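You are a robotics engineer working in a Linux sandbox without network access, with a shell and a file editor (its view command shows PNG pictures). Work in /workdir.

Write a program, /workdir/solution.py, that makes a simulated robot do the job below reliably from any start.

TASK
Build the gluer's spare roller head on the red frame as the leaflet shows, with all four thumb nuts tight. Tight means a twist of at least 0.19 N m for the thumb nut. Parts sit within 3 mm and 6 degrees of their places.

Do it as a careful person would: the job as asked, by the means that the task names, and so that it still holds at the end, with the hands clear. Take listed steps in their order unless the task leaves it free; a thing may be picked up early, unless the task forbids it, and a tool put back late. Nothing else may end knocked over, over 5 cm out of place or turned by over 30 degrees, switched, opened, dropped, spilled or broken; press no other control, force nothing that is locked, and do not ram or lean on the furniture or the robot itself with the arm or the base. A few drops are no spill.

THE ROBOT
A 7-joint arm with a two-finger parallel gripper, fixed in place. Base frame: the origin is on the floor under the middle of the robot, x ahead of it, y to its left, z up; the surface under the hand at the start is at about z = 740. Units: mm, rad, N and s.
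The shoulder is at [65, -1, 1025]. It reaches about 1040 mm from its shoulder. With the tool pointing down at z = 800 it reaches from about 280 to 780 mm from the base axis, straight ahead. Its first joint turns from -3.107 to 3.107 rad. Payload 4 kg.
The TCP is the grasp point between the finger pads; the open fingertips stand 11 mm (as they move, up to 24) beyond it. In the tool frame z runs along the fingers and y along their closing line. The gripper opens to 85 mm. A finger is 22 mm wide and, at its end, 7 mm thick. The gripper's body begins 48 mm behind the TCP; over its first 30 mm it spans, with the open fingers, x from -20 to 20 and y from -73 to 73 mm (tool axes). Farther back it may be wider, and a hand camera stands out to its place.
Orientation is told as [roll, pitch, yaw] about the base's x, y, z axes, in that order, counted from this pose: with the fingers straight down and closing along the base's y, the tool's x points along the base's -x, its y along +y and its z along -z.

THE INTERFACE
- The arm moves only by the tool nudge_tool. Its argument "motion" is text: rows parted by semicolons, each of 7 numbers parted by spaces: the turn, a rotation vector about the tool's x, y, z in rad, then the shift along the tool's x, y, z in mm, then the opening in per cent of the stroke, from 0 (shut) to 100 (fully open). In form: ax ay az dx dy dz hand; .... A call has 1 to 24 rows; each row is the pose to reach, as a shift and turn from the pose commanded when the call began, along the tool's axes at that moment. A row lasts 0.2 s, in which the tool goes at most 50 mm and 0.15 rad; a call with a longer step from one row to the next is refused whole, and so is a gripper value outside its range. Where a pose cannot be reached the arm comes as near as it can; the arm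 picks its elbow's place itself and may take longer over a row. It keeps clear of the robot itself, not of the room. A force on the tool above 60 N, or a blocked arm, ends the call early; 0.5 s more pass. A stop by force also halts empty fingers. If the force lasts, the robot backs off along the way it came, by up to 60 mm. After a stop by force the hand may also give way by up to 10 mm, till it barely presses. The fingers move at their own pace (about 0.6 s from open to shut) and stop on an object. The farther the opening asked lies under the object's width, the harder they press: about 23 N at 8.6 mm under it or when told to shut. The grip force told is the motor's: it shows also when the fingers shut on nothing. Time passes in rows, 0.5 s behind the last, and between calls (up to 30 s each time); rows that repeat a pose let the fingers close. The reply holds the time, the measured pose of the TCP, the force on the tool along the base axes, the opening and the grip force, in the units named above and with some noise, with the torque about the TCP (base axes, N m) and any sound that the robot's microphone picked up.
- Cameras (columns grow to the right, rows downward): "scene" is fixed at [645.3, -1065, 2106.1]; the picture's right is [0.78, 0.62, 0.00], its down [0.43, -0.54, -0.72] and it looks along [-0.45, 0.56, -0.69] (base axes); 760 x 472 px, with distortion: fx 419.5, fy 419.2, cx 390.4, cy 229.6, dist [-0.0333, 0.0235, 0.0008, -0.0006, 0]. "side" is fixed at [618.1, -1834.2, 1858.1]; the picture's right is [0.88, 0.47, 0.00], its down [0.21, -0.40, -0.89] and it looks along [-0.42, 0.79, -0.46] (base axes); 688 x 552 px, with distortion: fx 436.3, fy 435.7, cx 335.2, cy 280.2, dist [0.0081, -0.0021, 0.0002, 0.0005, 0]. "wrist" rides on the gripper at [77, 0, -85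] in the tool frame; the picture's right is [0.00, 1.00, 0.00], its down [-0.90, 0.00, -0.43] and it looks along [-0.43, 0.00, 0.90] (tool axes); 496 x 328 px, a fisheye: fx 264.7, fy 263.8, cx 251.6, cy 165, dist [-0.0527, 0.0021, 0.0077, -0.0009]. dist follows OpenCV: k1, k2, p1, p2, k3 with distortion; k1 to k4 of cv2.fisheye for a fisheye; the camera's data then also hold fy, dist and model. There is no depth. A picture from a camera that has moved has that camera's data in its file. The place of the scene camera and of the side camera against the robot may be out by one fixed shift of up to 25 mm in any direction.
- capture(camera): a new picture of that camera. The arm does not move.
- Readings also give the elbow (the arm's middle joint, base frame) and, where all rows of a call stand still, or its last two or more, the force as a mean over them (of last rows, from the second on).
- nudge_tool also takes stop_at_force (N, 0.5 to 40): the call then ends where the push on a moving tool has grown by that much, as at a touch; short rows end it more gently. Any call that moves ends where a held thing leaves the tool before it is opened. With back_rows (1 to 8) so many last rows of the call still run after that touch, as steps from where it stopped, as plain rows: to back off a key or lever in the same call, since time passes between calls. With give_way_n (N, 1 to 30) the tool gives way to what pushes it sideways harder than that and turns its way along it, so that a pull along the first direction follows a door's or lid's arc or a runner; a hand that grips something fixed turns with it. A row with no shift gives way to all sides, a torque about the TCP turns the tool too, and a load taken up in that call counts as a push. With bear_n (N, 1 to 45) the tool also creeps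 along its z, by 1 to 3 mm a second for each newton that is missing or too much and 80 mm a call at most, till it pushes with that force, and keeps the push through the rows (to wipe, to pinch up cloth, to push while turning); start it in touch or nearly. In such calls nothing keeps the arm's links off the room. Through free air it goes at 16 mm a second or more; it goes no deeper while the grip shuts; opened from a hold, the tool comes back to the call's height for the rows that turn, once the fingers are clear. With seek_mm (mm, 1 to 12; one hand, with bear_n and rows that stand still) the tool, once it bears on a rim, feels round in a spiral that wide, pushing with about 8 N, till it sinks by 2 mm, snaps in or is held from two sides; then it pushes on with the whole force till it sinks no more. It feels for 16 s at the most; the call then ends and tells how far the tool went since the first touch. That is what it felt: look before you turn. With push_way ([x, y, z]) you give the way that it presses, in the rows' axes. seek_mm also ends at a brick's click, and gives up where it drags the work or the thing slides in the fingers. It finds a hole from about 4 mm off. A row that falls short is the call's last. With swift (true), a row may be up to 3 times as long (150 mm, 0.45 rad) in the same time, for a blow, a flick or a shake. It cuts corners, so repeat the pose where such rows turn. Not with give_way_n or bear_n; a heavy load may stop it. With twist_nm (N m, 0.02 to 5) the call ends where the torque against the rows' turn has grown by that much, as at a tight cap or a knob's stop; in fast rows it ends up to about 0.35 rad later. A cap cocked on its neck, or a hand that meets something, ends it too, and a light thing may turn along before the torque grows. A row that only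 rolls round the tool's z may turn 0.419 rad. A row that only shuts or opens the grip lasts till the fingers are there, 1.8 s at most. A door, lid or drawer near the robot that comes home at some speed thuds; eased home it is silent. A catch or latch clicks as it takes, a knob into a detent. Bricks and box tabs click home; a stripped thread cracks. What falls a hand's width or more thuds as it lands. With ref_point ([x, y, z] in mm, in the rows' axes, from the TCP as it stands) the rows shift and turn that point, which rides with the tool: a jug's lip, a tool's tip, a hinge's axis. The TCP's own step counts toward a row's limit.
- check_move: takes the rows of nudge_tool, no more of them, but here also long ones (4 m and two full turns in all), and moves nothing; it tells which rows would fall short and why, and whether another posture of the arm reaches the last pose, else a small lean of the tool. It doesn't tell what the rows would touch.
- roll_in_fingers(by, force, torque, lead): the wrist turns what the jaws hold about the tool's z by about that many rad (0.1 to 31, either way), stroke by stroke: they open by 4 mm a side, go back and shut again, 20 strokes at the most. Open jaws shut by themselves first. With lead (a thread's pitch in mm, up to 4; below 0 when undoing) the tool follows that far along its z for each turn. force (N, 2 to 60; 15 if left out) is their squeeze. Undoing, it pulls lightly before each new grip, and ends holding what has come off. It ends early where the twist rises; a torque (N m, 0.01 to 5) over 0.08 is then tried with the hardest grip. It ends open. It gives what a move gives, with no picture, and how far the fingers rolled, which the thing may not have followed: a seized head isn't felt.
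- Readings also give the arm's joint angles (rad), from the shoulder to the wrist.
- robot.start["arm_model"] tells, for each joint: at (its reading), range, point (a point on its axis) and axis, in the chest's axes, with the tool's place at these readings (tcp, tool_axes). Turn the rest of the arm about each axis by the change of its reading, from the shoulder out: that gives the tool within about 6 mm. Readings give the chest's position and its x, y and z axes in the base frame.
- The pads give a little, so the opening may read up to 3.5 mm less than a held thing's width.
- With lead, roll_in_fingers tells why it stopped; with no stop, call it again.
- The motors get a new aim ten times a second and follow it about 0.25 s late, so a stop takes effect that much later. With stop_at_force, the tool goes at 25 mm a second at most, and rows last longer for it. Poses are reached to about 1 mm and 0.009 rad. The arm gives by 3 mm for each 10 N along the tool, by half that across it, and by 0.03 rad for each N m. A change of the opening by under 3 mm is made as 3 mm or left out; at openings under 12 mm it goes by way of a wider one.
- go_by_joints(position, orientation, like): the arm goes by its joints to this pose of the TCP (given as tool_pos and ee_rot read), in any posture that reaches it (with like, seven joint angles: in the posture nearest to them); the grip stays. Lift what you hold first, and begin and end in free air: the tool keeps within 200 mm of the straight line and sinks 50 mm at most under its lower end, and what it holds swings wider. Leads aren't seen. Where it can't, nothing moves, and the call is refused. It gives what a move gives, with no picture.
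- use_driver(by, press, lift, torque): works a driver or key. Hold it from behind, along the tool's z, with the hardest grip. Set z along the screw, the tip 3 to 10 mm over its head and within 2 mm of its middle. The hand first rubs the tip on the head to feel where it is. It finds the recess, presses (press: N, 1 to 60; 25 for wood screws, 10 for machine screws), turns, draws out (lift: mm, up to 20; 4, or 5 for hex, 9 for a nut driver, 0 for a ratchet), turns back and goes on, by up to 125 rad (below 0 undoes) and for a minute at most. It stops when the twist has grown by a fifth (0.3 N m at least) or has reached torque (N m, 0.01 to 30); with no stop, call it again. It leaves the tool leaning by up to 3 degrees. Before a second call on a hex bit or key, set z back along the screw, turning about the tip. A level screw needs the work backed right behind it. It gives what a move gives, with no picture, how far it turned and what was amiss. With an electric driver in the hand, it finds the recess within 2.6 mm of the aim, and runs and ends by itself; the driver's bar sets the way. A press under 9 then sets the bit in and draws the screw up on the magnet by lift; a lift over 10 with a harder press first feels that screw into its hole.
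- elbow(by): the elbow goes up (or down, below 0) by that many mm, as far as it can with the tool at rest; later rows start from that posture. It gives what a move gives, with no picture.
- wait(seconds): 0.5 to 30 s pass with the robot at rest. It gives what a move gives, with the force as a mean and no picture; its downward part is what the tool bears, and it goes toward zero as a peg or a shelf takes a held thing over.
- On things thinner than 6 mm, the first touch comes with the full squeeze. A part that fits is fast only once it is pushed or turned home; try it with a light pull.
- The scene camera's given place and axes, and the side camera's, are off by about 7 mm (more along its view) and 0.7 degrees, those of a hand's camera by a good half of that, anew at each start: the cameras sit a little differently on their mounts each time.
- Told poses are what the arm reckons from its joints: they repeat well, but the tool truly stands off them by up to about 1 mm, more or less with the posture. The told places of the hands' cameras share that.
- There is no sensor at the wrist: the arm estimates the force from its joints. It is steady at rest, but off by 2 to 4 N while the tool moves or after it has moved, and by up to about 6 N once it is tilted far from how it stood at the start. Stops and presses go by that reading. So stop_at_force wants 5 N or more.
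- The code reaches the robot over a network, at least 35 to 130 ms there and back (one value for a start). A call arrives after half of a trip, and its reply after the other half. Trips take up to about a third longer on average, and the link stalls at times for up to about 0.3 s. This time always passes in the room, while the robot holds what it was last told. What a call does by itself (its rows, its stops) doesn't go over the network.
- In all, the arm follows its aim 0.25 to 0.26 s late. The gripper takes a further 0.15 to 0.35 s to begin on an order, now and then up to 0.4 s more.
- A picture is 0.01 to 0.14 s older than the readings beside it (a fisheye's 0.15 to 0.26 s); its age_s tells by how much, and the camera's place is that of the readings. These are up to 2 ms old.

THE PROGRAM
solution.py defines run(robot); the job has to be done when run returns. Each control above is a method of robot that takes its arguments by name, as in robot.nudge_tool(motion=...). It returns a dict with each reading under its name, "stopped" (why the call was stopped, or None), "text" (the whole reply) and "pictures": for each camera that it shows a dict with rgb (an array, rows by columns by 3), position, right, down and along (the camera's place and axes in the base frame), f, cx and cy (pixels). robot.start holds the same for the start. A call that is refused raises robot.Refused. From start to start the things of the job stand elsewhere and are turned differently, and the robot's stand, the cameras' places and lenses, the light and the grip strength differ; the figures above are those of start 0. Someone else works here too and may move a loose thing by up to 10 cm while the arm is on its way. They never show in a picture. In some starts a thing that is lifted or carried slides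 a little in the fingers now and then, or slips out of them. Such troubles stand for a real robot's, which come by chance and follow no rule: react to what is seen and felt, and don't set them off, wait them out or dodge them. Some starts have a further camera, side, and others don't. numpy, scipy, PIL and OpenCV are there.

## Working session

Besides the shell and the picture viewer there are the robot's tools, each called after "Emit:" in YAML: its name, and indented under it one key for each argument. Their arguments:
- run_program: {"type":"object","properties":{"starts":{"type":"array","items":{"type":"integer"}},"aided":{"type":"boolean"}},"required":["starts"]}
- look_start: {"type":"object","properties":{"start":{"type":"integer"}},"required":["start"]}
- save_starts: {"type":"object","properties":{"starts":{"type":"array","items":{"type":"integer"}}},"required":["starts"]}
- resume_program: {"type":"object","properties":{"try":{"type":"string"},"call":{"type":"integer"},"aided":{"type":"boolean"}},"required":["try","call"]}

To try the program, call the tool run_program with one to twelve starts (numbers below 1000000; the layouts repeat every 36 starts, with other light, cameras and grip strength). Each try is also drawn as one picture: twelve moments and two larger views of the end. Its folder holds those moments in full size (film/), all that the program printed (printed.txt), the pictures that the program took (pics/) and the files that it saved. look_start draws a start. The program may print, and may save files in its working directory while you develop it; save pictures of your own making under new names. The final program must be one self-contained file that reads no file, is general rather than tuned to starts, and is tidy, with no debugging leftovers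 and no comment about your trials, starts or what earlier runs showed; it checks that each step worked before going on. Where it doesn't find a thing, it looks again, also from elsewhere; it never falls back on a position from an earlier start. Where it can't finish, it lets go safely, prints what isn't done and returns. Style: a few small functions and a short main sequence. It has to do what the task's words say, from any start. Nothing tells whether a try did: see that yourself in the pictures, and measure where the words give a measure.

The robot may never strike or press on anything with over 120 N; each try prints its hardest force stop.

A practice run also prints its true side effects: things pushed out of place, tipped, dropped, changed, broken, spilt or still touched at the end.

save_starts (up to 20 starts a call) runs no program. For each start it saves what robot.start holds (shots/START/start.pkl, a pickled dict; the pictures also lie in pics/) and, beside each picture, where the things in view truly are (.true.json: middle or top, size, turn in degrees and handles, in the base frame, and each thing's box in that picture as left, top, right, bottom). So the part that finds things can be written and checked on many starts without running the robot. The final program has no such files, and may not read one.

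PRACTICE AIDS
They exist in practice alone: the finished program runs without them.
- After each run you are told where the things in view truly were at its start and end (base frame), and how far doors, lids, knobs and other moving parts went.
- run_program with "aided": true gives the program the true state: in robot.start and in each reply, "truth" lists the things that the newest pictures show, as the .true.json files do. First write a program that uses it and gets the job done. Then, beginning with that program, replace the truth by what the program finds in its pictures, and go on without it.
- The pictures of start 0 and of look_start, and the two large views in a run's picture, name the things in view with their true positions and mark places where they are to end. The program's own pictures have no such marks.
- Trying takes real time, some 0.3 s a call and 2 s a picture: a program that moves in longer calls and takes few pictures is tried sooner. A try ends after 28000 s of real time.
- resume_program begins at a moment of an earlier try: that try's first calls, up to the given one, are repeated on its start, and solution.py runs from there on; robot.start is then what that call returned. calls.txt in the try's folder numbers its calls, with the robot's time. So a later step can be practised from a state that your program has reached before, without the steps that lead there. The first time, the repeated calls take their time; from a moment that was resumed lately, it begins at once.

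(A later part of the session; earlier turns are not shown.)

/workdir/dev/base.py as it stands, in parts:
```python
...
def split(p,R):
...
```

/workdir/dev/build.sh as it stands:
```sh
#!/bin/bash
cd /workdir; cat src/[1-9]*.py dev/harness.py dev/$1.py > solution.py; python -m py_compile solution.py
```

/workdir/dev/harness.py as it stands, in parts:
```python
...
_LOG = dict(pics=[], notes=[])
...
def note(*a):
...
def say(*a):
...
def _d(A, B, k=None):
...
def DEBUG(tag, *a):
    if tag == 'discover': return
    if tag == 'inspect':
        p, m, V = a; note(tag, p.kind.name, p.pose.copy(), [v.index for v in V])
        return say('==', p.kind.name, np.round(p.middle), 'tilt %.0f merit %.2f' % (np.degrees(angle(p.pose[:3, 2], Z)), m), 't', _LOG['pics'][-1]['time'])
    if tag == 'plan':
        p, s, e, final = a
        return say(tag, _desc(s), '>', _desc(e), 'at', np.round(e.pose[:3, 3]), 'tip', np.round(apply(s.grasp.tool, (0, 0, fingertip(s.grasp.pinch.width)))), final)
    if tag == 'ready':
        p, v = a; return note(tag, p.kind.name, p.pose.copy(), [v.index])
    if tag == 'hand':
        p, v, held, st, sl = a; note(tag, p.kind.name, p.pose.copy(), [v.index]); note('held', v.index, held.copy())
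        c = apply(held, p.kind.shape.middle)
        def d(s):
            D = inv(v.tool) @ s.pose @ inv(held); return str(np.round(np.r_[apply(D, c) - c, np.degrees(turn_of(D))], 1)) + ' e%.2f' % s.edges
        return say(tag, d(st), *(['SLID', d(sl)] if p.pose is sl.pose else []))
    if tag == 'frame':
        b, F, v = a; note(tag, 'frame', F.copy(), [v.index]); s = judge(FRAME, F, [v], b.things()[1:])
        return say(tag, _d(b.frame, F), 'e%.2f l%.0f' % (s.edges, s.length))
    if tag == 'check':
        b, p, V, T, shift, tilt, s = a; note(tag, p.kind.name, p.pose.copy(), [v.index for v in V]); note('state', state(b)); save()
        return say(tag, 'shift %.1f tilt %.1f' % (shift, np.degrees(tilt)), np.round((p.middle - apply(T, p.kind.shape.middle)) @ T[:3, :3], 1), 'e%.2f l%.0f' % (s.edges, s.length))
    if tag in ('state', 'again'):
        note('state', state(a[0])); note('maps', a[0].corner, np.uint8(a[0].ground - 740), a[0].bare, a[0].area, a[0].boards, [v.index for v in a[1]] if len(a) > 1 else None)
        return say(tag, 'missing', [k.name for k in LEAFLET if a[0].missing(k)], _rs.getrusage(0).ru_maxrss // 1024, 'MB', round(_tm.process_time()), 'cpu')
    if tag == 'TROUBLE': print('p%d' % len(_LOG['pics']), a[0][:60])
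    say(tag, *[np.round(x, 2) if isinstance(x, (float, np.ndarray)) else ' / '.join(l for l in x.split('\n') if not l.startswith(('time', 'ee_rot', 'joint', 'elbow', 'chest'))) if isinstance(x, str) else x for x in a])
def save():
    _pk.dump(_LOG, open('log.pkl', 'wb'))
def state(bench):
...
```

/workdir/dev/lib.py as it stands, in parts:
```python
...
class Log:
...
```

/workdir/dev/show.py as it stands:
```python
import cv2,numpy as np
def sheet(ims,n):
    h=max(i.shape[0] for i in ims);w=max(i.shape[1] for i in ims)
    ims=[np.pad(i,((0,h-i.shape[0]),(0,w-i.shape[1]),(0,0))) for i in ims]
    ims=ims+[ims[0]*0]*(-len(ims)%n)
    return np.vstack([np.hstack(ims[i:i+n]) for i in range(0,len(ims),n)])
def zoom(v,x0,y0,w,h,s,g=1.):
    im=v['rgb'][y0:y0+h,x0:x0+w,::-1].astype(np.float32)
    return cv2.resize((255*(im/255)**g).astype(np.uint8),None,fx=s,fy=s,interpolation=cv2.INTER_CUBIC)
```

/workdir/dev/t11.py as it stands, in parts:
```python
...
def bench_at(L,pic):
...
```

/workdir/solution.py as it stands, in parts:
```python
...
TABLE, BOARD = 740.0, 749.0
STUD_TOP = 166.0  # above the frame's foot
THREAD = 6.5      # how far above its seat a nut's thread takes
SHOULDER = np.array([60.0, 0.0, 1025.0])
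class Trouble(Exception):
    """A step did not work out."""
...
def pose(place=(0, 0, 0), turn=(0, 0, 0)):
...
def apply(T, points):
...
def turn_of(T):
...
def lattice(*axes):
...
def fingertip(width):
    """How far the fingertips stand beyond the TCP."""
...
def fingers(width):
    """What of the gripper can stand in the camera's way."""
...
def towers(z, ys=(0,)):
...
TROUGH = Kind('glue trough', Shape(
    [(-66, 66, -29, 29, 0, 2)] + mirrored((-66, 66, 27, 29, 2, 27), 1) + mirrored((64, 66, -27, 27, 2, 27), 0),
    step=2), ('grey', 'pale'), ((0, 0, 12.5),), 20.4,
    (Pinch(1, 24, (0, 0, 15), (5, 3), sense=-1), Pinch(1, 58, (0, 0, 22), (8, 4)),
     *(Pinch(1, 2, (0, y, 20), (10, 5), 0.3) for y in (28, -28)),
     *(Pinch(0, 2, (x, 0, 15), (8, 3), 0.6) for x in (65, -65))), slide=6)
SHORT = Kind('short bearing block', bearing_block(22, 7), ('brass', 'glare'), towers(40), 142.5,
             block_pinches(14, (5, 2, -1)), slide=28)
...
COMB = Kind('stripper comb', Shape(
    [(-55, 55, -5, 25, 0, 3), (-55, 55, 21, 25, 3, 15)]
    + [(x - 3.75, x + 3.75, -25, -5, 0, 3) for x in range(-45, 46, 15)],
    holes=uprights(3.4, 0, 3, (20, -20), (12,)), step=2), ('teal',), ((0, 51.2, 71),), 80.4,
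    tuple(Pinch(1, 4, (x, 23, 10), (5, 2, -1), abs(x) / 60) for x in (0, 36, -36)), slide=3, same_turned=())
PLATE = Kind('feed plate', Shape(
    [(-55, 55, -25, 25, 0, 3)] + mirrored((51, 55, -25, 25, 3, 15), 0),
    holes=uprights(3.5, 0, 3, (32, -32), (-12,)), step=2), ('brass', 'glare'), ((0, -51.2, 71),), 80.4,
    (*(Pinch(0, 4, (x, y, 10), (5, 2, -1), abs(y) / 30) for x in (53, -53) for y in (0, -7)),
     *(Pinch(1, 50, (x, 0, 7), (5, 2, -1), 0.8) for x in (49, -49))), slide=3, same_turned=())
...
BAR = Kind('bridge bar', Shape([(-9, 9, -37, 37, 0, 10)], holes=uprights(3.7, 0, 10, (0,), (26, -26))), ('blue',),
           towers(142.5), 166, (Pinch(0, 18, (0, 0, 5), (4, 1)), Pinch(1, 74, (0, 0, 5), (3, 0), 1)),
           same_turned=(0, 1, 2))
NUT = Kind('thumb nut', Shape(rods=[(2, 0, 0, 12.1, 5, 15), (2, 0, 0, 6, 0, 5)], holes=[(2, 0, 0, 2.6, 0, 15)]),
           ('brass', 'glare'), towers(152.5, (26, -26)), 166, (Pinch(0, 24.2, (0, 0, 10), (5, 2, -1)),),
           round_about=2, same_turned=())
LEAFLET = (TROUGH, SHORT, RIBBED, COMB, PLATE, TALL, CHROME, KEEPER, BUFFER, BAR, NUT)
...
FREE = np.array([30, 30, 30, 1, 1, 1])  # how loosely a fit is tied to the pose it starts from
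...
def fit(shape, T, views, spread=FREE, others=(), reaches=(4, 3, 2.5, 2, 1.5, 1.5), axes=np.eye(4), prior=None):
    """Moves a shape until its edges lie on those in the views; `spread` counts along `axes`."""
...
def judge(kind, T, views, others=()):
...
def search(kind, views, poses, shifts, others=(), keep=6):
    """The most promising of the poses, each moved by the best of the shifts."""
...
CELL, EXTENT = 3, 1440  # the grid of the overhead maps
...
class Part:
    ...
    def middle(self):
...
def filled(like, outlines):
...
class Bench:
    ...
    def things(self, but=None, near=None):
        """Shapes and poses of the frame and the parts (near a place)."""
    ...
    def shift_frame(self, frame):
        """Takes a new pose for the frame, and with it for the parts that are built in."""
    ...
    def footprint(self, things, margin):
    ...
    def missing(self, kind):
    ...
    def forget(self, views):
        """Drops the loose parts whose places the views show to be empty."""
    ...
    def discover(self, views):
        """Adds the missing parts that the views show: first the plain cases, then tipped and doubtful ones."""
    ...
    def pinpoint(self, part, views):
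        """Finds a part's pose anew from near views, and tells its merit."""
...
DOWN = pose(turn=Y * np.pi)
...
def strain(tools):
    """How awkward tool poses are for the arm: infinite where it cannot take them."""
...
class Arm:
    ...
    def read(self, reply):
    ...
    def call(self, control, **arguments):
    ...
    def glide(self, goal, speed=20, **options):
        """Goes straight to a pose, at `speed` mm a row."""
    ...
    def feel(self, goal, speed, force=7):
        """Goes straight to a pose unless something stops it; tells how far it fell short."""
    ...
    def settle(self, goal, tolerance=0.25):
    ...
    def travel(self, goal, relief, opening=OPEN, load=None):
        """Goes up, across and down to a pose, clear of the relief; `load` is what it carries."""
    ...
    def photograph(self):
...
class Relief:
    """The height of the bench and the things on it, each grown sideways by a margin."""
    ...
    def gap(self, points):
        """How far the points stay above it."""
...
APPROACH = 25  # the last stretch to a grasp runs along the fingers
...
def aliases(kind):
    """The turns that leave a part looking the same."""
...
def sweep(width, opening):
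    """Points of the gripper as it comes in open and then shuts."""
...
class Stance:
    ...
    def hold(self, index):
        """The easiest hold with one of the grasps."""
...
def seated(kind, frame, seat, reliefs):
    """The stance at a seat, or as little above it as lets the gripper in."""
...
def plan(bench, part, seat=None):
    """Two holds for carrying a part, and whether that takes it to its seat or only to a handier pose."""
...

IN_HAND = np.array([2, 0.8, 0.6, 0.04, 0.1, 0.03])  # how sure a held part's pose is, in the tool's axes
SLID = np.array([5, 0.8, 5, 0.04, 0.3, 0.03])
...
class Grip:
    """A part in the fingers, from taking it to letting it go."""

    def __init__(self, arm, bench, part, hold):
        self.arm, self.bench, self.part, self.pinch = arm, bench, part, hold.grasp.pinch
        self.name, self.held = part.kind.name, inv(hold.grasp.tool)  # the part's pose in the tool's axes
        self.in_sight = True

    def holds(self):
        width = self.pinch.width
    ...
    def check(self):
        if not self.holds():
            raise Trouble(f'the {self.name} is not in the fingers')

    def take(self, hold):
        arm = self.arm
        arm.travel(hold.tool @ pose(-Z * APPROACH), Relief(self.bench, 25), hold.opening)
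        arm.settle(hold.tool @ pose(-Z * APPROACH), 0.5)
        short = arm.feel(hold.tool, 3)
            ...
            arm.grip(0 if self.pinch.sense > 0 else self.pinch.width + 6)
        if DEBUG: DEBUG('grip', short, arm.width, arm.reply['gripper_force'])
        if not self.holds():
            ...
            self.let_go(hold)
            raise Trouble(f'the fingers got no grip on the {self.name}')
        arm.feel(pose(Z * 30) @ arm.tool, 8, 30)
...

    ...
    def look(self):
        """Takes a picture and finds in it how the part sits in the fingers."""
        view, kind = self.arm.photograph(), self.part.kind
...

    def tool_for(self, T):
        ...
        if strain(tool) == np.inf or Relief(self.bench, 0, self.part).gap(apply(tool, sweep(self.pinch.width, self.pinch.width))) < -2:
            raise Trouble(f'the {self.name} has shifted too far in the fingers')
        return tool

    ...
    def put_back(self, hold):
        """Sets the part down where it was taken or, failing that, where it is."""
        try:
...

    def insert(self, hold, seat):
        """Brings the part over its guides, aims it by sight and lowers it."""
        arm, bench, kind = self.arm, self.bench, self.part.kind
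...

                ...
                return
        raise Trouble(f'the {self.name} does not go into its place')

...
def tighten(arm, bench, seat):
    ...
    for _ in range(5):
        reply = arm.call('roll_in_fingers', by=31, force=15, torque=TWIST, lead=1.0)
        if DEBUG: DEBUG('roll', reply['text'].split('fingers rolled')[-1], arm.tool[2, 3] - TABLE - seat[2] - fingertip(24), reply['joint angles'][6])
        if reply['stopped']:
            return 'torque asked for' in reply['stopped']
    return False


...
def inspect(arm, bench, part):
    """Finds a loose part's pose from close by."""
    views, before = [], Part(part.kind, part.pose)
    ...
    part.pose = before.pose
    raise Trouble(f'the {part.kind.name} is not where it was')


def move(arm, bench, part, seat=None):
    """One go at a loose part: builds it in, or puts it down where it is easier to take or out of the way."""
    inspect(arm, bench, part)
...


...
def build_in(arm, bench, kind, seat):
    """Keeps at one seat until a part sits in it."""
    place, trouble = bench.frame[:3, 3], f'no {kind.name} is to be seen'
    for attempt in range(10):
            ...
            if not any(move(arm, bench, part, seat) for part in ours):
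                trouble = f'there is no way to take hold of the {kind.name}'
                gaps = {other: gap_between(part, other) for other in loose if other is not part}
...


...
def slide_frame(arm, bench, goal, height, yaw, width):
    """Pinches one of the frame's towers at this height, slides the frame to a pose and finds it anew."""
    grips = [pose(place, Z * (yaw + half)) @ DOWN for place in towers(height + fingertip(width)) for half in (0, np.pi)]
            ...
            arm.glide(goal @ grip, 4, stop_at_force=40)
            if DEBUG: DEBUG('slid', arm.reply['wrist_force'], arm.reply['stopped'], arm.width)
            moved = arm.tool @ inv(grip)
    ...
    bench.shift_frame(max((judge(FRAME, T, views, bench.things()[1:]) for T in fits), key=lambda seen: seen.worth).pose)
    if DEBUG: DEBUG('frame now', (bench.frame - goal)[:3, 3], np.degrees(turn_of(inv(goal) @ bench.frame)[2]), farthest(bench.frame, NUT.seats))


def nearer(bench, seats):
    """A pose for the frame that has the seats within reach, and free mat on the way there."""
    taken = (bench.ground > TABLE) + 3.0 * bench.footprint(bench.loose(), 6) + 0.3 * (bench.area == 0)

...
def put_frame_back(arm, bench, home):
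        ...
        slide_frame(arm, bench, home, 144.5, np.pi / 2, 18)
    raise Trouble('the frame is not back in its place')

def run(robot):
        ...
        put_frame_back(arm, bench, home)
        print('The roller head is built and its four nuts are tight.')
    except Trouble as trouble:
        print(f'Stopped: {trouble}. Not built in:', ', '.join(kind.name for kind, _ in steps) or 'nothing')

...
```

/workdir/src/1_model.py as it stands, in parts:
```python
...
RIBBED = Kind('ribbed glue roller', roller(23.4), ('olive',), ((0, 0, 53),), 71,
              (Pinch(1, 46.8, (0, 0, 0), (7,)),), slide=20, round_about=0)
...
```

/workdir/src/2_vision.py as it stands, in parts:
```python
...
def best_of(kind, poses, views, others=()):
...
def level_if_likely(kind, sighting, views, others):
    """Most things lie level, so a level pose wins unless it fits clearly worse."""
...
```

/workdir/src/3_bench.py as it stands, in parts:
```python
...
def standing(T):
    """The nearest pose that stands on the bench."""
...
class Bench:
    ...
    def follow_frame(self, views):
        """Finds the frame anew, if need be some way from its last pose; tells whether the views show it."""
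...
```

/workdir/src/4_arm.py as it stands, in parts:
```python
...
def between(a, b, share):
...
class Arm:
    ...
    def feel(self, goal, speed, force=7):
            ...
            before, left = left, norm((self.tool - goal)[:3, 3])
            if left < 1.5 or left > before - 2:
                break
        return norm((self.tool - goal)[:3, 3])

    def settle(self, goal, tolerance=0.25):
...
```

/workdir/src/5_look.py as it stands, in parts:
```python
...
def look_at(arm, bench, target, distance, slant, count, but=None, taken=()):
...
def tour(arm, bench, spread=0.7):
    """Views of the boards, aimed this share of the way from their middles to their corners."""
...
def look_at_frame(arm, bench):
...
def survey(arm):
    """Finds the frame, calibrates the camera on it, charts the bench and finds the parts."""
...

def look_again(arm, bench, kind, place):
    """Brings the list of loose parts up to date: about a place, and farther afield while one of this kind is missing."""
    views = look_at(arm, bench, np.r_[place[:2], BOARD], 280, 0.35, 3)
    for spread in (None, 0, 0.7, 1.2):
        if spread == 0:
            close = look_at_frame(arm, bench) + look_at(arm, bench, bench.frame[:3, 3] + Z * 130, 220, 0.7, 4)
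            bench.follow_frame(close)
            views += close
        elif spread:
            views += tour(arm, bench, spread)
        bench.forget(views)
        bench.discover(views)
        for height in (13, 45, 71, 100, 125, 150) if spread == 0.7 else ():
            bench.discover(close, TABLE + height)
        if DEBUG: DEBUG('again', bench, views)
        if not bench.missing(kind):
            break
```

```bash
cd /workdir && python - <<'E'
f='src/5_look.py'
s=open(f).read(); s=s[:s.index('def look_again')]+'''def look_again(arm, bench, kind, place):
    """Brings the list of loose parts up to date: about a place, and farther afield while one of this kind is missing."""
    def complete(views, *levels):
        bench.forget(views)
        for level in levels:
            bench.discover(views, level)
        if DEBUG: DEBUG('again', bench, views)
        return not bench.missing(kind)
    views = look_at(arm, bench, np.r_[place[:2], BOARD], 280, 0.35, 3)
    if not complete(views, BOARD):
        close = look_at_frame(arm, bench) + look_at(arm, bench, bench.frame[:3, 3] + Z * 130, 220, 0.7, 4)
        bench.follow_frame(close)
        views += close + tour(arm, bench)
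        if not complete(views, BOARD) and not complete(close, *range(753, 900, 28)):
            complete(views + tour(arm, bench, 1.2), BOARD)
'''
open(f,'w').write(s)
E
cat > src/7_work.py <<'E'


# ---------------------------------------------------------------- handling the parts

STEADY = np.array([2, 0.8, 0.02, 1e-4, 1e-4, 1e-4])  # how sure a held part's pose is, in the tool's axes
SLID = np.array([5, 0.8, 5, 0.01, 0.3, 0.003])
PROBES = ((0.9, 0), (-0.9, 0), (1.8, 0), (-1.8, 0), (0, 0.8), (0, -0.8),
          (1, 0.8), (-1, 0.8), (-1, -0.8), (1, -0.8), (2.7, 0), (-2.7, 0))
TWIST = 0.3  # N m, with a margin over the 0.19 that counts as tight


class Grip:
    """A part in the fingers, from taking it to letting it go."""

    def __init__(self, arm, bench, part, hold):
        self.arm, self.bench, self.part, self.pinch = arm, bench, part, hold.grasp.pinch
        self.name, self.held = part.kind.name, inv(hold.grasp.tool)  # the part's pose in the tool's axes
        self.in_sight = True

    def holds(self):
        width = self.pinch.width
        if self.pinch.sense < 0:  # spread fingers bend, so their opening tells nothing
            return self.arm.opening > width and self.in_sight
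        return self.arm.opening == 0 and width - min(4, width / 2) < self.arm.width < width + 3.5

    def check(self):
        if not self.holds():
            self.bench.parts.remove(self.part)
            raise Trouble(f'the {self.name} is not in the fingers')

    def take(self, hold):
        arm = self.arm
        arm.travel(hold.tool @ pose(-Z * APPROACH), Relief(self.bench, 25), hold.opening)
        arm.settle(hold.tool @ pose(-Z * APPROACH), 0.5)
        short = arm.feel(hold.tool, 3)
        if short < 4:
            arm.settle(hold.tool @ pose(-Z * (short + 0.5) * (short > 1.5)), 0.5)
            miss = inv(arm.tool) @ hold.tool
            self.held = pose(miss[:3, 3] * (1, 0, 1), turn_of(miss) * Y) @ self.held
            arm.grip(0 if self.pinch.sense > 0 else self.pinch.width + 6)
        if DEBUG: DEBUG('grip', short, arm.width, arm.reply['gripper_force'])
        if not self.holds():
            self.bench.failed.append(hold.tool)
            self.let_go(hold)
            raise Trouble(f'the fingers got no grip on the {self.name}')
        stuck = arm.feel(pose(Z * 30) @ arm.tool, 6, 18) > 15
        self.check()
        if stuck:
            self.let_go(hold)
            raise Trouble(f'the {self.name} is stuck')

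    def let_go(self, hold):
        self.part.pose = self.arm.tool @ self.held if self.holds() else self.part.pose
        self.arm.grip(hold.opening)
        self.arm.feel(self.arm.tool @ pose(-Z * APPROACH), 8, 15)

    def carry(self, tool):
        try:
            self.arm.travel(tool, Relief(self.bench, 25, self.part), load=apply(self.held, self.part.kind.shape.edges))
        finally:
            self.part.pose = self.arm.tool @ self.held
            self.check()

    def look(self):
        """Takes a picture and finds in it how the part sits in the fingers."""
        view, kind = self.arm.photograph(), self.part.kind
        pads = view.tool @ pose(Z * (fingertip(self.pinch.width) - 5))
        poses = [pads @ pose(turn=Y * swing) @ inv(pads) @ view.tool @ self.held for swing in np.arange(-8, 9) * 0.08]
        shifts = lattice(np.arange(-14, 15), (0,), np.arange(-3, 13)) * 1.5 @ view.tool[:3, :3].T
        steady = judge(kind, fit(kind.shape, view.tool @ self.held, [view], STEADY, axes=view.tool), [view])
        slid = best_of(kind, [fit(kind.shape, T, [view], SLID, axes=view.tool)
                              for T in [steady.pose, *search(kind, [view], poses, shifts)]], [view])
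        apart = norm(apply(slid.pose, kind.shape.edges) - apply(steady.pose, kind.shape.edges), axis=1).max()
        best = slid if slid.worth > steady.worth + (0.06 if apart > 3 else 0.15) * steady.length else steady
        self.part.pose, self.in_sight = best.pose, best.edges > 0.35
        if DEBUG: DEBUG('hand', self.part, view, self.held, steady, slid)
        self.check()
        self.held = inv(view.tool) @ self.part.pose
        return view

    def headroom(self, T, allowed):
        """How far above a pose the part has to stay, for the gripper to clear the things around it."""
        tool = T @ inv(self.held)
        rise = -Relief(self.bench, -1, self.part).gap(apply(tool, sweep(self.pinch.width, self.pinch.width)))
        if DEBUG: DEBUG('headroom', rise) if rise > 0 else None
        if strain(tool) == np.inf or rise > allowed:
            raise Trouble(f'the {self.name} has shifted too far in the fingers')
        return max(rise, 0)

    def put_down(self, hold):
        self.carry(pose(Z * 25) @ hold.tool)
        self.look()
        self.arm.feel(pose(Z * self.headroom(hold.pose, 5)) @ hold.pose @ inv(self.held), 2, 6)
        self.let_go(hold)

    def put_back(self, hold):
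        """Sets the part down where it was taken or, failing that, where it is."""
        try:
            self.carry(pose(Z * 40) @ hold.tool)
        finally:
            if self.holds():
                self.arm.feel(pose(Z * (hold.tool - self.arm.tool)[2, 3]) @ self.arm.tool, 2, 6)
                self.let_go(hold)

    def insert(self, hold, seat):
        """Brings the part over its guides, aims it by sight and lowers it."""
        arm, bench, kind = self.arm, self.bench, self.part.kind
        place = inv(bench.frame) @ hold.pose
        rise = apply(place, kind.shape.middle)[2] - kind.shape.middle[2] - seat[2]
        high, low = STUD_TOP + 6 - apply(place, kind.shape.edges)[:, 2].min(), max(kind.entry + 4 - seat[2] - rise, 3)

        def tool(height):
            return bench.frame @ pose(Z * height) @ place @ inv(self.held)
        self.carry(tool(high))
        try:
            for height in (high, low, low):
                arm.feel(tool(height), 10, 10)
                for _ in range(3):
                    arm.settle(tool(height), 0.4)
                    if not bench.follow_frame([self.look()]):
                        raise Trouble('the frame is not where it was')
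                    lowest = self.headroom(bench.frame @ place, max(kind.slide - rise, 2))
                    if height > low or norm((arm.tool - tool(height))[:3, 3]) < 2:
                        break
                arm.settle(tool(height))
                if height == low and self.lower(tool(lowest)):
                    return
            raise Trouble(f'the {self.name} does not go into its place')
        except Trouble:
            if self.holds() and arm.feel(pose(Z * (tool(high) - arm.tool)[2, 3]) @ arm.tool, 5, 15) > 8:
                self.let_go(hold)
            raise

    def lower(self, goal):
        """Lowers the part, slowly where its guides take it and at the end, and feels for the way where it catches."""
        arm = self.arm
        for _ in range(3):
            for level, speed in (((arm.tool - goal)[2, 3] - 10, 1), (4, 4), (0, 1)):
                if (arm.tool - goal)[2, 3] > level >= 0 and arm.feel(pose(Z * level) @ goal, speed, 6) > 2:
                    break
            if DEBUG: DEBUG('lowered', (arm.tool - goal)[2, 3], self.part.pose[2, 3] - (goal @ self.held)[2, 3])
            self.check()
            if (arm.tool - goal)[2, 3] < 2.6:
                return True
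            goal = self.way_in(goal)
            if goal is None:
                break
        return False

    def way_in(self, goal):
        """Tries a little to each side of where the part has caught: the goal shifted to where it sinks, or None."""
        arm, across = self.arm, goal[:3, 1] * (1, 1, 0)
        for sideways, inward in PROBES:
            aim, caught = pose(sideways * np.cross(across, Z) + inward * across) @ goal, (arm.tool - goal)[2, 3]
            arm.settle(pose(Z * (caught + 1.5)) @ aim)
            arm.feel(pose(Z * (caught - 4.5)) @ aim, 0.7, 7 + 2 * self.pinch.sense)
            if DEBUG: DEBUG('probe', sideways, inward, caught, (arm.tool - goal)[2, 3], arm.reply['wrist_force'])
            self.check()
            if (arm.tool - goal)[2, 3] < caught - 2.5:
                return aim
        return None


def roll(arm, by, **options):
    """Rolls the nut in the fingers until something ends that; tells how far, and what ended it."""
    turned = 0
    while turned < abs(by):
        reply = arm.call('roll_in_fingers', by=31 * np.sign(by), lead=np.sign(by), force=15, **options)
        turned += max(abs(reply['fingers rolled']), 5)
        if DEBUG: DEBUG('roll', reply['text'].split('fingers rolled')[-1], arm.tool[2, 3], reply['joint angles'][6])
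        if reply['stopped']:
            break
    return turned, reply['stopped'] or ''


def tighten(arm, bench, seat):
    """Screws down the nut that sits on a stud between the fingers; one that binds early or never is undone again."""
    arm.grip(NUT.pinches[0].width + 10)
    yaw = np.arctan2(arm.tool[1, 1], arm.tool[0, 1]) - np.pi / 2
    arm.settle(pose(apply(bench.frame, seat + Z * (THREAD + 6 + fingertip(24))), Z * yaw) @ DOWN)
    turned, end = roll(arm, 70, torque=TWIST)
    if turned > 28 and 'torque asked for' in end:
        return True
    roll(arm, -55)
    return False


def seat_error(bench, part, seat):
    """How far a part stands from a seat and how far it is turned from it."""
    kind, T = part.kind, bench.frame @ pose(seat)
    turns = (turn_of(inv(T @ alias) @ part.pose) * (np.arange(3) != kind.round_about) for alias in aliases(kind))
    return part.middle - apply(T, kind.shape.middle), min(map(norm, turns))


def is_seated(bench, part, seat):
    shift, turn = seat_error(bench, part, seat)
    if DEBUG: DEBUG('check', bench, part, shift, turn)
    return norm(shift[:2]) < 2.4 and -4 < shift[2] < 2.4 and turn < 0.09


def find_at_seat(bench, part, seat, views):
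    """Finds the pose of a part that should be at a seat; tells whether the views show it."""
    kind, others, T = part.kind, bench.things(part), bench.frame @ pose(seat)
    fits = [fit(kind.shape, guess, views, FREE, others, (6, 4, 3, 2, 1.5, 1.5)) for guess in (T, pose(Z * 5) @ T, part.pose)]
    best = level_if_likely(kind, best_of(kind, fits, views, others), views, others)
    part.pose = best.pose
    if DEBUG: DEBUG('found', part, best, views)
    return best.edges > 0.3


def inspect(arm, bench, part):
    """Finds a loose part's pose from close by."""
    views, before = [], Part(part.kind, part.pose)
    for least in (0.5, 0.38):
        views += look_at(arm, bench, part.middle, 230 if part.kind.large else 175, 0.5, 3, part, views)
        merit = bench.pinpoint(part, views) if views else 0
        if DEBUG: DEBUG('inspect', part, merit, views)
        if merit > least:
            return
        if merit < 0.2:
            break
    bench.parts.remove(part)
    bench.mistaken.append(before)
    part.pose = before.pose
    raise Trouble(f'the {part.kind.name} is not where it was')


def square_up(bench, part, seat):
    """A part that has caught in its guides is taken as it went in: square to the frame."""
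    shift, turn = seat_error(bench, part, seat)
    if norm(shift[:2]) < 4 and turn < 0.15:
        part.pose = bench.frame @ pose(seat + Z * shift[2])


def place(arm, bench, part, start, end, seat):
    """Carries a part to a seat or, without one, to another place on the bench; tells whether it is seated."""
    grip = Grip(arm, bench, part, start)
    try:
        grip.take(start)
        if not seat:
            return grip.put_down(end)
        grip.insert(end, seat)
    except Trouble:
        if grip.holds():
            grip.put_back(start)
        raise
    if part.kind is NUT:
        part.pose = arm.tool @ grip.held
        tight, end.opening = tighten(arm, bench, seat), NUT.pinches[0].width + 10
        grip.let_go(end)
        return tight
    grip.let_go(end)
    views = look_at(arm, bench, apply(bench.frame, seat + part.kind.shape.middle), 200, 0.4, 2, part)
    return bench.follow_frame(views) and find_at_seat(bench, part, seat, views) and is_seated(bench, part, seat)


def move(arm, bench, part, seat=None):
    """One go at a loose part: builds it in, or puts it down where it is easier to take or out of the way."""
    inspect(arm, bench, part)
    if not (seat and part.kind is not NUT and is_seated(bench, part, seat)):
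        if seat:
            square_up(bench, part, seat)
        way = plan(bench, part, seat)
        if not way:
            return False
        start, end, final = way
        if DEBUG: DEBUG('plan', part, start, end, final)
        if not place(arm, bench, part, start, end, final and seat):
            return True
    part.pose, part.seat = bench.frame @ pose(seat), seat
    if DEBUG: DEBUG('built', bench)
    return True


def gap_between(one, other):
    a, b = (apply(part.pose, part.kind.shape.edges[::5]) for part in (one, other))
    return norm(a[:, None] - b, axis=2).min()


def build_in(arm, bench, kind, seat):
    """Keeps at one seat until a part sits in it."""
    spot, trouble = bench.frame[:3, 3], f'no {kind.name} is to be seen'
    for _ in range(12):
        loose = [part for part in bench.parts if part.seat is None]
        ours = sorted((part for part in loose if part.kind is kind), key=lambda part: norm(part.middle - apply(bench.frame, seat)))
        if not ours:
            look_again(arm, bench, kind, spot)
            if bench.missing(kind) == len(kind.seats) - kind.seats.index(seat):
                break
            continue
        try:
            for part in ours:
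                if move(arm, bench, part, seat):
                    break
            else:
                trouble = f'there is no way to take hold of the {kind.name}'
                gaps = {other: gap_between(ours[0], other) for other in loose if other is not ours[0]}
                if not any(move(arm, bench, other) for other in sorted(gaps, key=gaps.get) if gaps[other] < 45):
                    break
        except Trouble as error:
            if DEBUG: DEBUG('TROUBLE', str(error))
            trouble, spot = error, part.middle
            look_again(arm, bench, kind, spot)
        if any(part.seat == seat and part.kind is kind for part in bench.parts):
            return
    raise Trouble(trouble)


# ---------------------------------------------------------------- the frame

REACH = 688  # from the shoulder, for a tool that points straight down


def farthest(frame, seats):
    return norm((apply(frame, seats) - SHOULDER)[:, :2], axis=1).max()


def slide_frame(arm, bench, goal, height, yaw, width):
    """Pinches one of the frame's towers at this height, slides the frame to a pose and finds it anew."""
    grips = [pose(place, Z * (yaw + half)) @ DOWN for place in towers(height + fingertip(width)) for half in (0, np.pi)]
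    grip = min(grips, key=lambda grip: strain(pose(Z * 45) @ bench.frame @ grip) + strain(goal @ grip))
    arm.travel(pose(Z * 45) @ bench.frame @ grip, Relief(bench, 25), width + 12)
    if arm.feel(bench.frame @ grip, 4) < 3:
        arm.grip(0)
        if abs(arm.width - width) < 3:
            arm.glide(goal @ grip, 4, stop_at_force=40)
            if DEBUG: DEBUG('slid', arm.reply['wrist_force'], arm.reply['stopped'], arm.width)
            bench.shift_frame(standing(arm.tool @ inv(grip)))
        arm.grip(width + 12)
    arm.feel(pose(Z * 45) @ arm.tool, 8, 15)
    if not bench.follow_frame(look_at_frame(arm, bench)):
        raise Trouble('the frame is not where it should be')
    if DEBUG: DEBUG('frame now', (bench.frame - goal)[:3, 3], np.degrees(turn_of(inv(goal) @ bench.frame)[2]), farthest(bench.frame, NUT.seats))


def nearer(bench, seats):
    """A pose for the frame that has the seats within reach, and free mat on the way there."""
    taken = (bench.ground > TABLE) + 3.0 * bench.footprint(bench.loose(), 6) + 0.3 * (bench.area == 0)

    def effort(goal):
        corners = np.vstack([apply(T, lattice((-117, 117), (-82, 82), (0,))) for T in (bench.frame, goal)])
        swept = filled(taken, [cv2.convexHull(np.float32((corners[:, :2] - bench.corner) / CELL - 0.5))])
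        return norm((goal - bench.frame)[:3, 3]) + (swept * taken).sum()
    goals = [pose(shift) @ bench.frame for shift in lattice(*[np.arange(-150, 151, 6)] * 2, (0,))]
    return min((goal for goal in goals if 10 < REACH - farthest(goal, seats) < 22), key=effort)


def bring_within_reach(arm, bench, seats):
    """Slides the frame nearer if the seats are too far off; tells whether it did."""
    for tries in range(3):
        if farthest(bench.frame, seats) < REACH:
            return tries > 0
        bench.bare |= bench.footprint(bench.things()[:1], 6) > 0
        slide_frame(arm, bench, nearer(bench, seats), 122, 0, 70)
    return True


def put_frame_back(arm, bench, home):
    for _ in range(3):
        away = inv(home) @ bench.frame
        if norm(away[:3, 3]) < 30 and norm(turn_of(away)) < 0.3:
            return
        slide_frame(arm, bench, home, 144.5, np.pi / 2, 18)
    raise Trouble('the frame is not back in its place')


def look_over(arm, bench):
    """A last look at the parts that are still in plain sight."""
    views = look_at_frame(arm, bench)
    bench.follow_frame(views)
    for part in [part for part in bench.parts if part.kind in (COMB, PLATE, BAR, NUT)]:
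        others = bench.things(part)
        seen = judge(part.kind, fit(part.kind.shape, part.pose, views, (0.2, 0.2, 0.2, 1e-4, 1e-4, 1e-4), others), views, others)
        if DEBUG: DEBUG('last', part.kind.name, seen.edges, seen.length, (seen.pose - part.pose)[:3, 3])
        if seen.length > 200 and seen.edges < 0.2:
            raise Trouble(f'the {part.kind.name} is no longer in its place')


def run(robot):
    arm, steps, home = Arm(robot), [(kind, seat) for kind in LEAFLET for seat in kind.seats], None
    try:
        bench = survey(arm)
        if DEBUG: DEBUG('state', bench)
        while steps:
            frame = bench.frame
            if steps[0][0] in (TROUGH, SHORT) and bring_within_reach(arm, bench, TROUGH.seats if steps[0][0] is TROUGH else NUT.seats):
                home = frame if home is None else home
            build_in(arm, bench, *steps[0])
            del steps[0]
        if home is not None:
            put_frame_back(arm, bench, home)
        look_over(arm, bench)
        print('The roller head is built and its four nuts are tight.')
    except Trouble as trouble:
        print(f'Stopped: {trouble}. Not built in:', ', '.join(kind.name for kind, _ in steps) or 'nothing')
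E
python - <<'E'
f='/workdir/dev/harness.py'
s=open(f).read()
a=s.index("    if tag == 'frame':"); b=s.index("    if tag in ('state', 'again'):")
s=s[:a]+'''    if tag == 'frame':
        b, s, V = a; note(tag, 'frame', s.pose.copy(), [v.index for v in V])
        return say(tag, _d(b.frame, s.pose)[[0, 1, 2, 5]], 'e%.2f l%.0f' % (s.edges, s.length))
    if tag == 'found':
        p, s, V = a; note('check', p.kind.name, p.pose.copy(), [v.index for v in V]); _LOG['seen'] = s; return
    if tag == 'check':
        b, p, shift, tilt = a; s = _LOG.pop('seen', None)
        if norm(shift) > 30: return
        return say(tag, 'shift %.1f tilt %.1f' % (norm(shift), np.degrees(tilt)), np.round(shift @ b.frame[:3, :3], 1), 'e%.2f l%.0f' % ((s.edges, s.length) if s else (1, 0)))
    if tag == 'built':
        note('state', state(a[0])); return save()
'''+s[b:]
open(f,'w').write(s)
E
dev/build.sh none; python -m pyflakes solution.py 2>/dev/null | head
```

```text
(no output)
```

```bash
cd /workdir && python - <<'E'
def sub(f,a,b,n=1):
    s=open(f).read(); assert s.count(a)>=1,(f,a); open(f,'w').write(s.replace(a,b,n))
f='src/7_work.py'
sub(f,"def place(arm","def deliver(arm")
sub(f,"if not place(arm","if not deliver(arm")
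sub(f,"""            arm.settle(pose(Z * (caught + 1.5)) @ aim)
""","""            arm.glide(pose(Z * 3.5) @ arm.tool)
            arm.settle(pose(Z * (caught + 1.5)) @ aim)
""")
sub(f,"""            for level, speed in (((arm.tool - goal)[2, 3] - 10, 1), (4, 4), (0, 1)):
                if (arm.tool - goal)[2, 3] > level >= 0 and arm.feel(pose(Z * level) @ goal, speed, 6) > 2:
                    break
""","""            inside = (arm.tool - goal)[2, 3] - 10
            for level, speed in [(inside, 1), (4, 4)] * (inside > 6) + [(0, 1)]:
                if arm.feel(pose(Z * level) @ goal, speed, 6) > 2:
                    break
""")
f='src/4_arm.py'
sub(f,"""            if left < 1.5 or left > before - 2:
                break
""","""            if left < 1.5 or left > before - 2:
                break
            self.glide(between(self.tool, goal, -3 / left))
""")
E
sed -i 's/\[(inside, 1), (4, 4)\] \* (inside > 6)/[(inside, 1), (4, 4)] * int(inside > 6)/' src/7_work.py
cat > dev/x6.py <<'E'
LEAFLET_ALL = LEAFLET
_build_in = build_in
def build_in(arm, bench, kind, seat):
    if kind is RIBBED: raise Trouble('enough')
    return _build_in(arm, bench, kind, seat)
E
python dev/mkres.py 019_start15 15 x6; dev/build.sh rs
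```

```text
state of picture 15 call 51
```

Emit:
resume_program:
  try: "019_start15"
  call: 51

```text
start 15: the program ran to its end; ended at 1020 s after 684 calls; force stops 0; side effects: none; picture: runs/020_start15/film.png
truly, at the start (base frame, mm): roller frame middle [449.0, 387.0, 823.0], turned -130.0 degrees; glue trough middle [812.0, 265.0, 762.0], turned -45.0 degrees; short bearing block middle [336.0, 496.0, 756.0], turned 23.0 degrees; tall bearing block middle [172.0, 568.0, 773.0], turned 105.0 degrees; keeper block middle [155.0, 691.0, 759.0], turned 135.0 degrees; green buffer middle [105.0, 568.0, 749.0], turned 20.0 degrees; bridge bar middle [119.0, 641.0, 763.0], turned 42.0 degrees; short bearing block middle [575.0, 257.0, 760.0], turned -45.0 degrees; tall bearing block middle [640.0, 180.0, 773.0], turned 92.0 degrees; keeper block middle [702.0, 129.0, 759.0], turned -45.0 degrees; green buffer middle [587.0, 148.0, 758.0], turned -45.0 degrees; bridge bar middle [527.0, 209.0, 763.0], turned 45.0 degrees; ribbed glue roller middle [292.0, 676.0, 775.0], turned -48.0 degrees; chrome roller middle [698.0, 252.0, 775.0], turned -45.0 degrees; brass feed plate middle [399.0, 845.0, 747.0], turned -151.0 degrees; stripper comb middle [680.0, 379.0, 765.0], turned 153.0 degrees
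truly, at the end (base frame, mm): roller frame middle [449.0, 387.0, 823.0], turned -130.0 degrees; glue trough middle [450.0, 388.0, 767.0], turned 50.0 degrees; short bearing block middle [395.0, 323.0, 791.0], turned -130.0 degrees; tall bearing block middle [172.0, 568.0, 773.0], turned 105.0 degrees; keeper block middle [155.0, 691.0, 759.0], turned 135.0 degrees; green buffer middle [105.0, 568.0, 749.0], turned 20.0 degrees; bridge bar middle [119.0, 641.0, 763.0], turned 42.0 degrees; short bearing block middle [504.0, 453.0, 791.0], turned -129.0 degrees; tall bearing block middle [640.0, 180.0, 773.0], turned 92.0 degrees; keeper block middle [702.0, 129.0, 759.0], turned -45.0 degrees; green buffer middle [587.0, 148.0, 758.0], turned -45.0 degrees; bridge bar middle [527.0, 209.0, 763.0], turned 45.0 degrees; ribbed glue roller middle [292.0, 676.0, 775.0], turned -48.0 degrees; chrome roller middle [698.0, 252.0, 775.0], turned -45.0 degrees; brass feed plate middle [399.0, 845.0, 747.0], turned -151.0 degrees; stripper comb middle [680.0, 379.0, 765.0], turned 153.0 degrees
p10 the glue trough does not go into its place
p19 the glue trough does not go into its place
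Stopped: enough. Not built in: ribbed glue roller, stripper comb, feed plate, tall bearing block, tall bearing block, chrome roller, keeper block, keeper block, green buffer, green buffer, bridge bar, bridge bar, thumb nut, thumb nut, thumb nut, thumb nut
```

```bash
cd /workdir && cut -c1-150 runs/020_start15/log.txt | awk '/probe/{n++; if(n>15 && n<=70) next} {print}' | head -110
```

```text
p0 state missing [] 98 MB 1 cpu
p3 == glue trough [813. 266. 763.] tilt 0 merit 0.81 t 92.2
p3 plan w2 o16 lean10 c0.2 > w2 o16 lean10 c0.5 at [775.  11. 740.] tip [65. -1.  7.] False
p3 grip 0.77 2.9 21.9
p4 hand [-0.1  0.7  0.   0.   0.  -0. ] e0.56
p7 == glue trough [775.  11. 754.] tilt 0 merit 0.79 t 142.0
p7 plan w24 o10 lean0 c0.1 > w24 o16 lean0 c0.5 at [449. 388. 753.] tip [ 0.  0. 12.] True
p7 grip 0.63 30.1 0.1
p8 hand [-0.3 -0.   0.   0.  -0.   0. ] e0.60
p8 frame [ 0.3  0.1 -0.  -0. ] e0.52 l1375
p9 hand [ 0. -0. -0.  0. -0.  0.] e0.59
p9 frame [0.1 0.3 0.3 0.1] e0.50 l3008
p9 lowered 3.73 11.99
p9 probe 0.9 0 3.73 3.73 [0.9, 0.0, -1.1]
p9 probe -0.9 0 3.73 2.73 [-0.4, -1.7, 0.4]
p9 probe 1.8 0 2.73 2.63 [1.6, 1.3, -0.7]
p9 probe -1.8 0 2.63 3.93 [0.4, 0.6, -0.5]
p9 probe 0 0.8 3.93 4.03 [-1.8, 0.5, -1.2]
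p9 probe 0 -0.8 4.03 4.23 [-1.9, 1.1, -2.0]
p9 probe 1 0.8 4.23 3.73 [-0.2, 0.2, -1.1]
p9 probe -1 0.8 3.73 3.33 [-0.5, -0.4, -0.5]
p9 probe -1 -0.8 3.33 4.03 [1.4, 0.2, -0.6]
p9 probe 1 -0.8 4.03 3.73 [-0.2, -0.6, -0.8]
p9 probe 2.7 0 3.73 3.43 [-1.5, -1.5, 0.1]
p9 probe -2.7 0 3.43 2.93 [-1.4, -0.8, -2.1]
p10 hand [-0.  0. -0.  0. -0.  0.] e0.43
p10 frame [-0.  -0.  -0.1  0. ] e0.50 l3054
p10 lowered 2.91 12.38
p10 probe 0.9 0 2.91 3.41 [-0.3, -0.9, -1.1]
p10 probe -0.9 0 3.41 3.41 [-1.4, -2.0, -0.9]
p10 probe 1.8 0 3.41 3.11 [-0.5, 0.2, -0.9]
p10 TROUBLE the glue trough does not go into its place
p13 again missing [] 162 MB 15 cpu
p16 == glue trough [776.  13. 754.] tilt 0 merit 0.80 t 424.9
p16 plan w24 o10 lean0 c0.2 > w24 o16 lean0 c0.5 at [449. 388. 753.] tip [ 0.  0. 12.] True
p16 grip 0.54 29.2 0.1
p17 hand [-0.5 -0.1 -0.   0.  -0.   0. ] e0.61
p17 frame [-0.3 -0.7 -0.2 -0.2] e0.61 l1372
p18 hand [ 0. -0. -0.  0. -0.  0.] e0.57
p18 frame [0.3 0.7 0.2 0.2] e0.47 l3026
p18 lowered 3.43 12.03
p19 hand [-0.5 -0.1 -0.   0.   0.   0. ] e0.43
p19 frame [-0.  -0.1  0.1  0. ] e0.45 l2982
p19 lowered 4.63 11.73
p19 TROUBLE the glue trough does not go into its place
p22 again missing [] 168 MB 25 cpu
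p25 == glue trough [771.  12. 754.] tilt 0 merit 0.80 t 713.2
p25 plan w24 o10 lean0 c0.1 > w24 o16 lean0 c0.5 at [449. 388. 753.] tip [ 0.  0. 12.] True
p25 grip 0.78 29.5 0.0
p26 hand [-0.3  0.  -0.   0.   0.   0. ] e0.61
p26 frame [-0.1 -0.5 -0.3 -0.2] e0.57 l1369
p27 hand [ 0.1 -0.  -0.   0.   0.  -0. ] e0.59
p27 frame [0.3 0.7 0.2 0.2] e0.47 l2955
p27 lowered 2.57 11.55
p29 frame [-0.4 -0.2 -0.1  0. ] e0.59 l7497
p29 check shift 2.3 tilt 0.1 [-0.7 -0.1  2.2] e0.72 l2996
p32 == short bearing block [336. 497. 756.] tilt 18 merit 0.67 t 805.3
p32 plan w21 o35 lean18 c0.1 > w21 o29 lean0 c0.5 at [395. 322. 780.] tip [0. 0. 9.] True
p32 grip 0.29 21.2 25.8
p33 hand [-0.9 -0.1 -0.   0.   0.   0. ] e0.63
p33 frame [-0.4  0.1 -0.2  0. ] e0.60 l2902
p34 hand [ 0.   0.1 -0.   0.  -0.   0. ] e0.64
p34 frame [ 0.3 -0.1  0.1 -0.1] e0.64 l3090
p34 lowered 0.84 106.67
p36 frame [-0.1 -0.2  0.1  0.1] e0.56 l6150
p36 check shift 1.0 tilt 0.2 [-0.7 -0.7  0.2] e0.58 l798
p39 == short bearing block [575. 258. 760.] tilt 0 merit 0.72 t 899.1
p39 plan w21 o35 lean0 c0.0 > w21 o29 lean0 c0.5 at [503. 454. 780.] tip [0. 0. 9.] True
p39 grip 0.72 20.9 25.6
p40 hand [ 0.5 -0.1  0.   0.  -0.   0. ] e0.27 SLID [-0.6 -0.1 -1.7 -0.1  1.5  0. ] e0.60
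p40 frame [ 0.5  0.2 -0.2  0. ] e0.61 l2771
p40 headroom 13.65
p41 hand [-0.  0.  0.  0.  0.  0.] e0.61
p41 frame [ 0.  -0.1  0.   0.1] e0.57 l3143
p41 headroom 7.87
p41 lowered 60.48 99.07
p41 lowered 1.88 99.07
p43 frame [-0.7  0.4 -0.  -0.2] e0.57 l6031
p43 check shift 0.8 tilt 0.5 [-0.7 -0.4  0. ] e0.61 l817
p43 end 177 MB 49 cpu
```

```bash
cd /workdir && cat > dev/t21.py <<'E'
from lib import *
for run in sys.argv[1:]:
  L=Log(run)
  for j,n in enumerate(L.notes):
    if n[1]=='hand' and n[2]=='glue trough':
        v=L.view(n[4][0]); held=L.notes[j+1][3]; k=TROUGH; c=apply(held,k.shape.middle)
        if not 25<v.lens['width']<35: continue
        out=[]
        for sp in (np.array([5,.8,5,1e-4,1e-4,1e-4]),np.array([5,.8,5,1e-4,.3,1e-4])):
            s=best_of(k,[fit(k.shape,v.tool@pose(Z*z)@held,[v],sp,axes=v.tool) for z in (-2,0,2,4)],[v])
            D=inv(v.tool)@s.pose@inv(held); out.append(str(np.round(np.r_[apply(D,c)-c,np.degrees(turn_of(D))[1]],1))+' e%.2f'%s.edges)
        print(run,n[4],*out)
E
python dev/t21.py 020_start15; python dev/v.py 020_start15 1.2 2 8r 9r 26r 28
```

```text
020_start15 [7] [-0.3 -0.   0.1 -0. ] e0.61 [-0.4 -0.1  0.2 -0.4] e0.67
020_start15 [8] [-0.9 -0.1  0.4 -0. ] e0.68 [-0.  -0.1  0.2 -0.5] e0.66
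020_start15 [9] [-0.1 -0.9  0.9 -0. ] e0.48 [-0.1 -0.9  0.9 -0.2] e0.47
020_start15 [16] [-0.5 -0.1 -0.3 -0. ] e0.62 [-0.5 -0.1 -0.3 -0.3] e0.65
020_start15 [17] [ 0.1  0.1 -0.6 -0. ] e0.59 [-0.  -0.  -0.3 -0.3] e0.63
020_start15 [18] [-0.6 -1.   1.6 -0. ] e0.48 [ 0.5 -0.3 -0.3  1.1] e0.49
020_start15 [25] [-0.2  0.  -0.6 -0. ] e0.62 [ 0.1  0.  -1.2 -1.4] e0.66
020_start15 [26] [ 0.1  0.  -0.7 -0. ] e0.60 [ 0.  -0.  -0.5 -0.4] e0.63
```

View /workdir/pics/a.png

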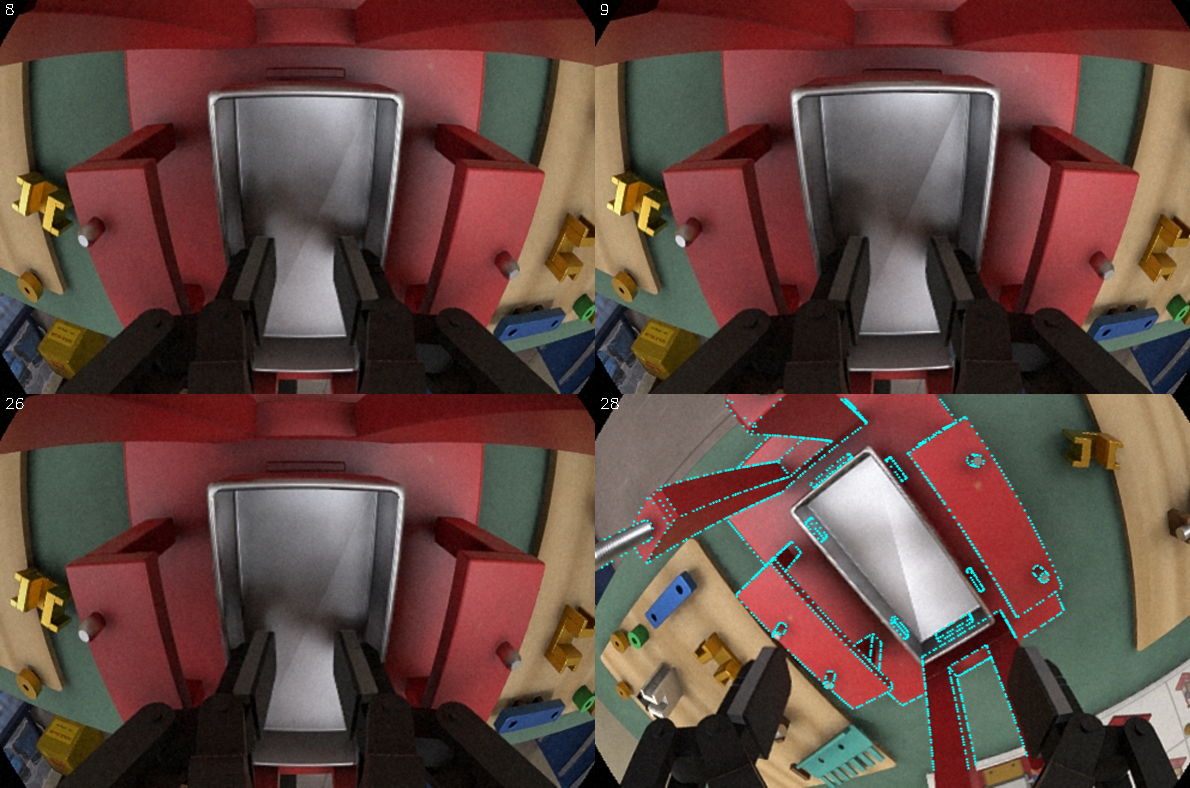

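```bash
cd /workdir && cat runs/019_start8/printed.txt | cut -c1-300 | head; cat > dev/t22.py <<'E'
from t11 import *
for run in sys.argv[1:]:
  L=Log(run)
  for j,n in enumerate(L.notes):
    if n[1]=='check' and n[2]=='glue trough':
        B=bench_at(L,n[0]); V=[L.view(i) for i in n[4]]
        p=[p for p in B.parts if p.kind is TROUGH][0]; p.pose=n[3]
        B.follow_frame(V); seat=TROUGH.seats[0]
        find_at_seat(B,p,seat,V); s,t=seat_error(B,p,seat)
        print(run,np.round(s@B.frame[:3,:3],1),round(np.degrees(t),1),'frame z %.1f'%(B.frame[2,3]-740))
E
python dev/t22.py 019_start{0,1,4,8,11,12,14,15,16} 020_start15
```

```text
p139 the thumb nut is not in the fingers
p145 the thumb nut is not in the fingers
p151 the thumb nut is not in the fingers
p157 the thumb nut is not in the fingers
p163 the thumb nut is not in the fingers
p169 the thumb nut is not in the fingers
p175 the thumb nut is not in the fingers
p181 the thumb nut is not in the fingers
p187 the thumb nut is not in the fingers
Stopped: the thumb nut is not in the fingers. Not built in: thumb nut, thumb nut, thumb nut, thumb nut
019_start0 [ 7.3 -0.1  6.3] 5.3 frame z -0.0
019_start0 [-0.7 -0.9  7.1] 4.9 frame z 0.0
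019_start1 [-0.5 -0.5  2.5] 0.0 frame z 0.1
019_start4 [-0.1  1.9  4.8] 5.1 frame z -0.2
019_start8 [-0.  -0.4  2.1] 0.3 frame z -0.2
019_start11 [-0.2  1.5  5.2] 5.7 frame z -0.1
019_start12 [-0.2 -0.2  1.7] 0.1 frame z -0.1
019_start14 [-0.3 -0.4  2. ] 0.0 frame z 0.0
019_start15 [-0.3 -0.7  5.6] 5.3 frame z 0.2
019_start16 [ 1.5 -0.6  5.3] 2.9 frame z -0.2
020_start15 [-0.7 -0.1  2.2] 0.1 frame z 0.1
```

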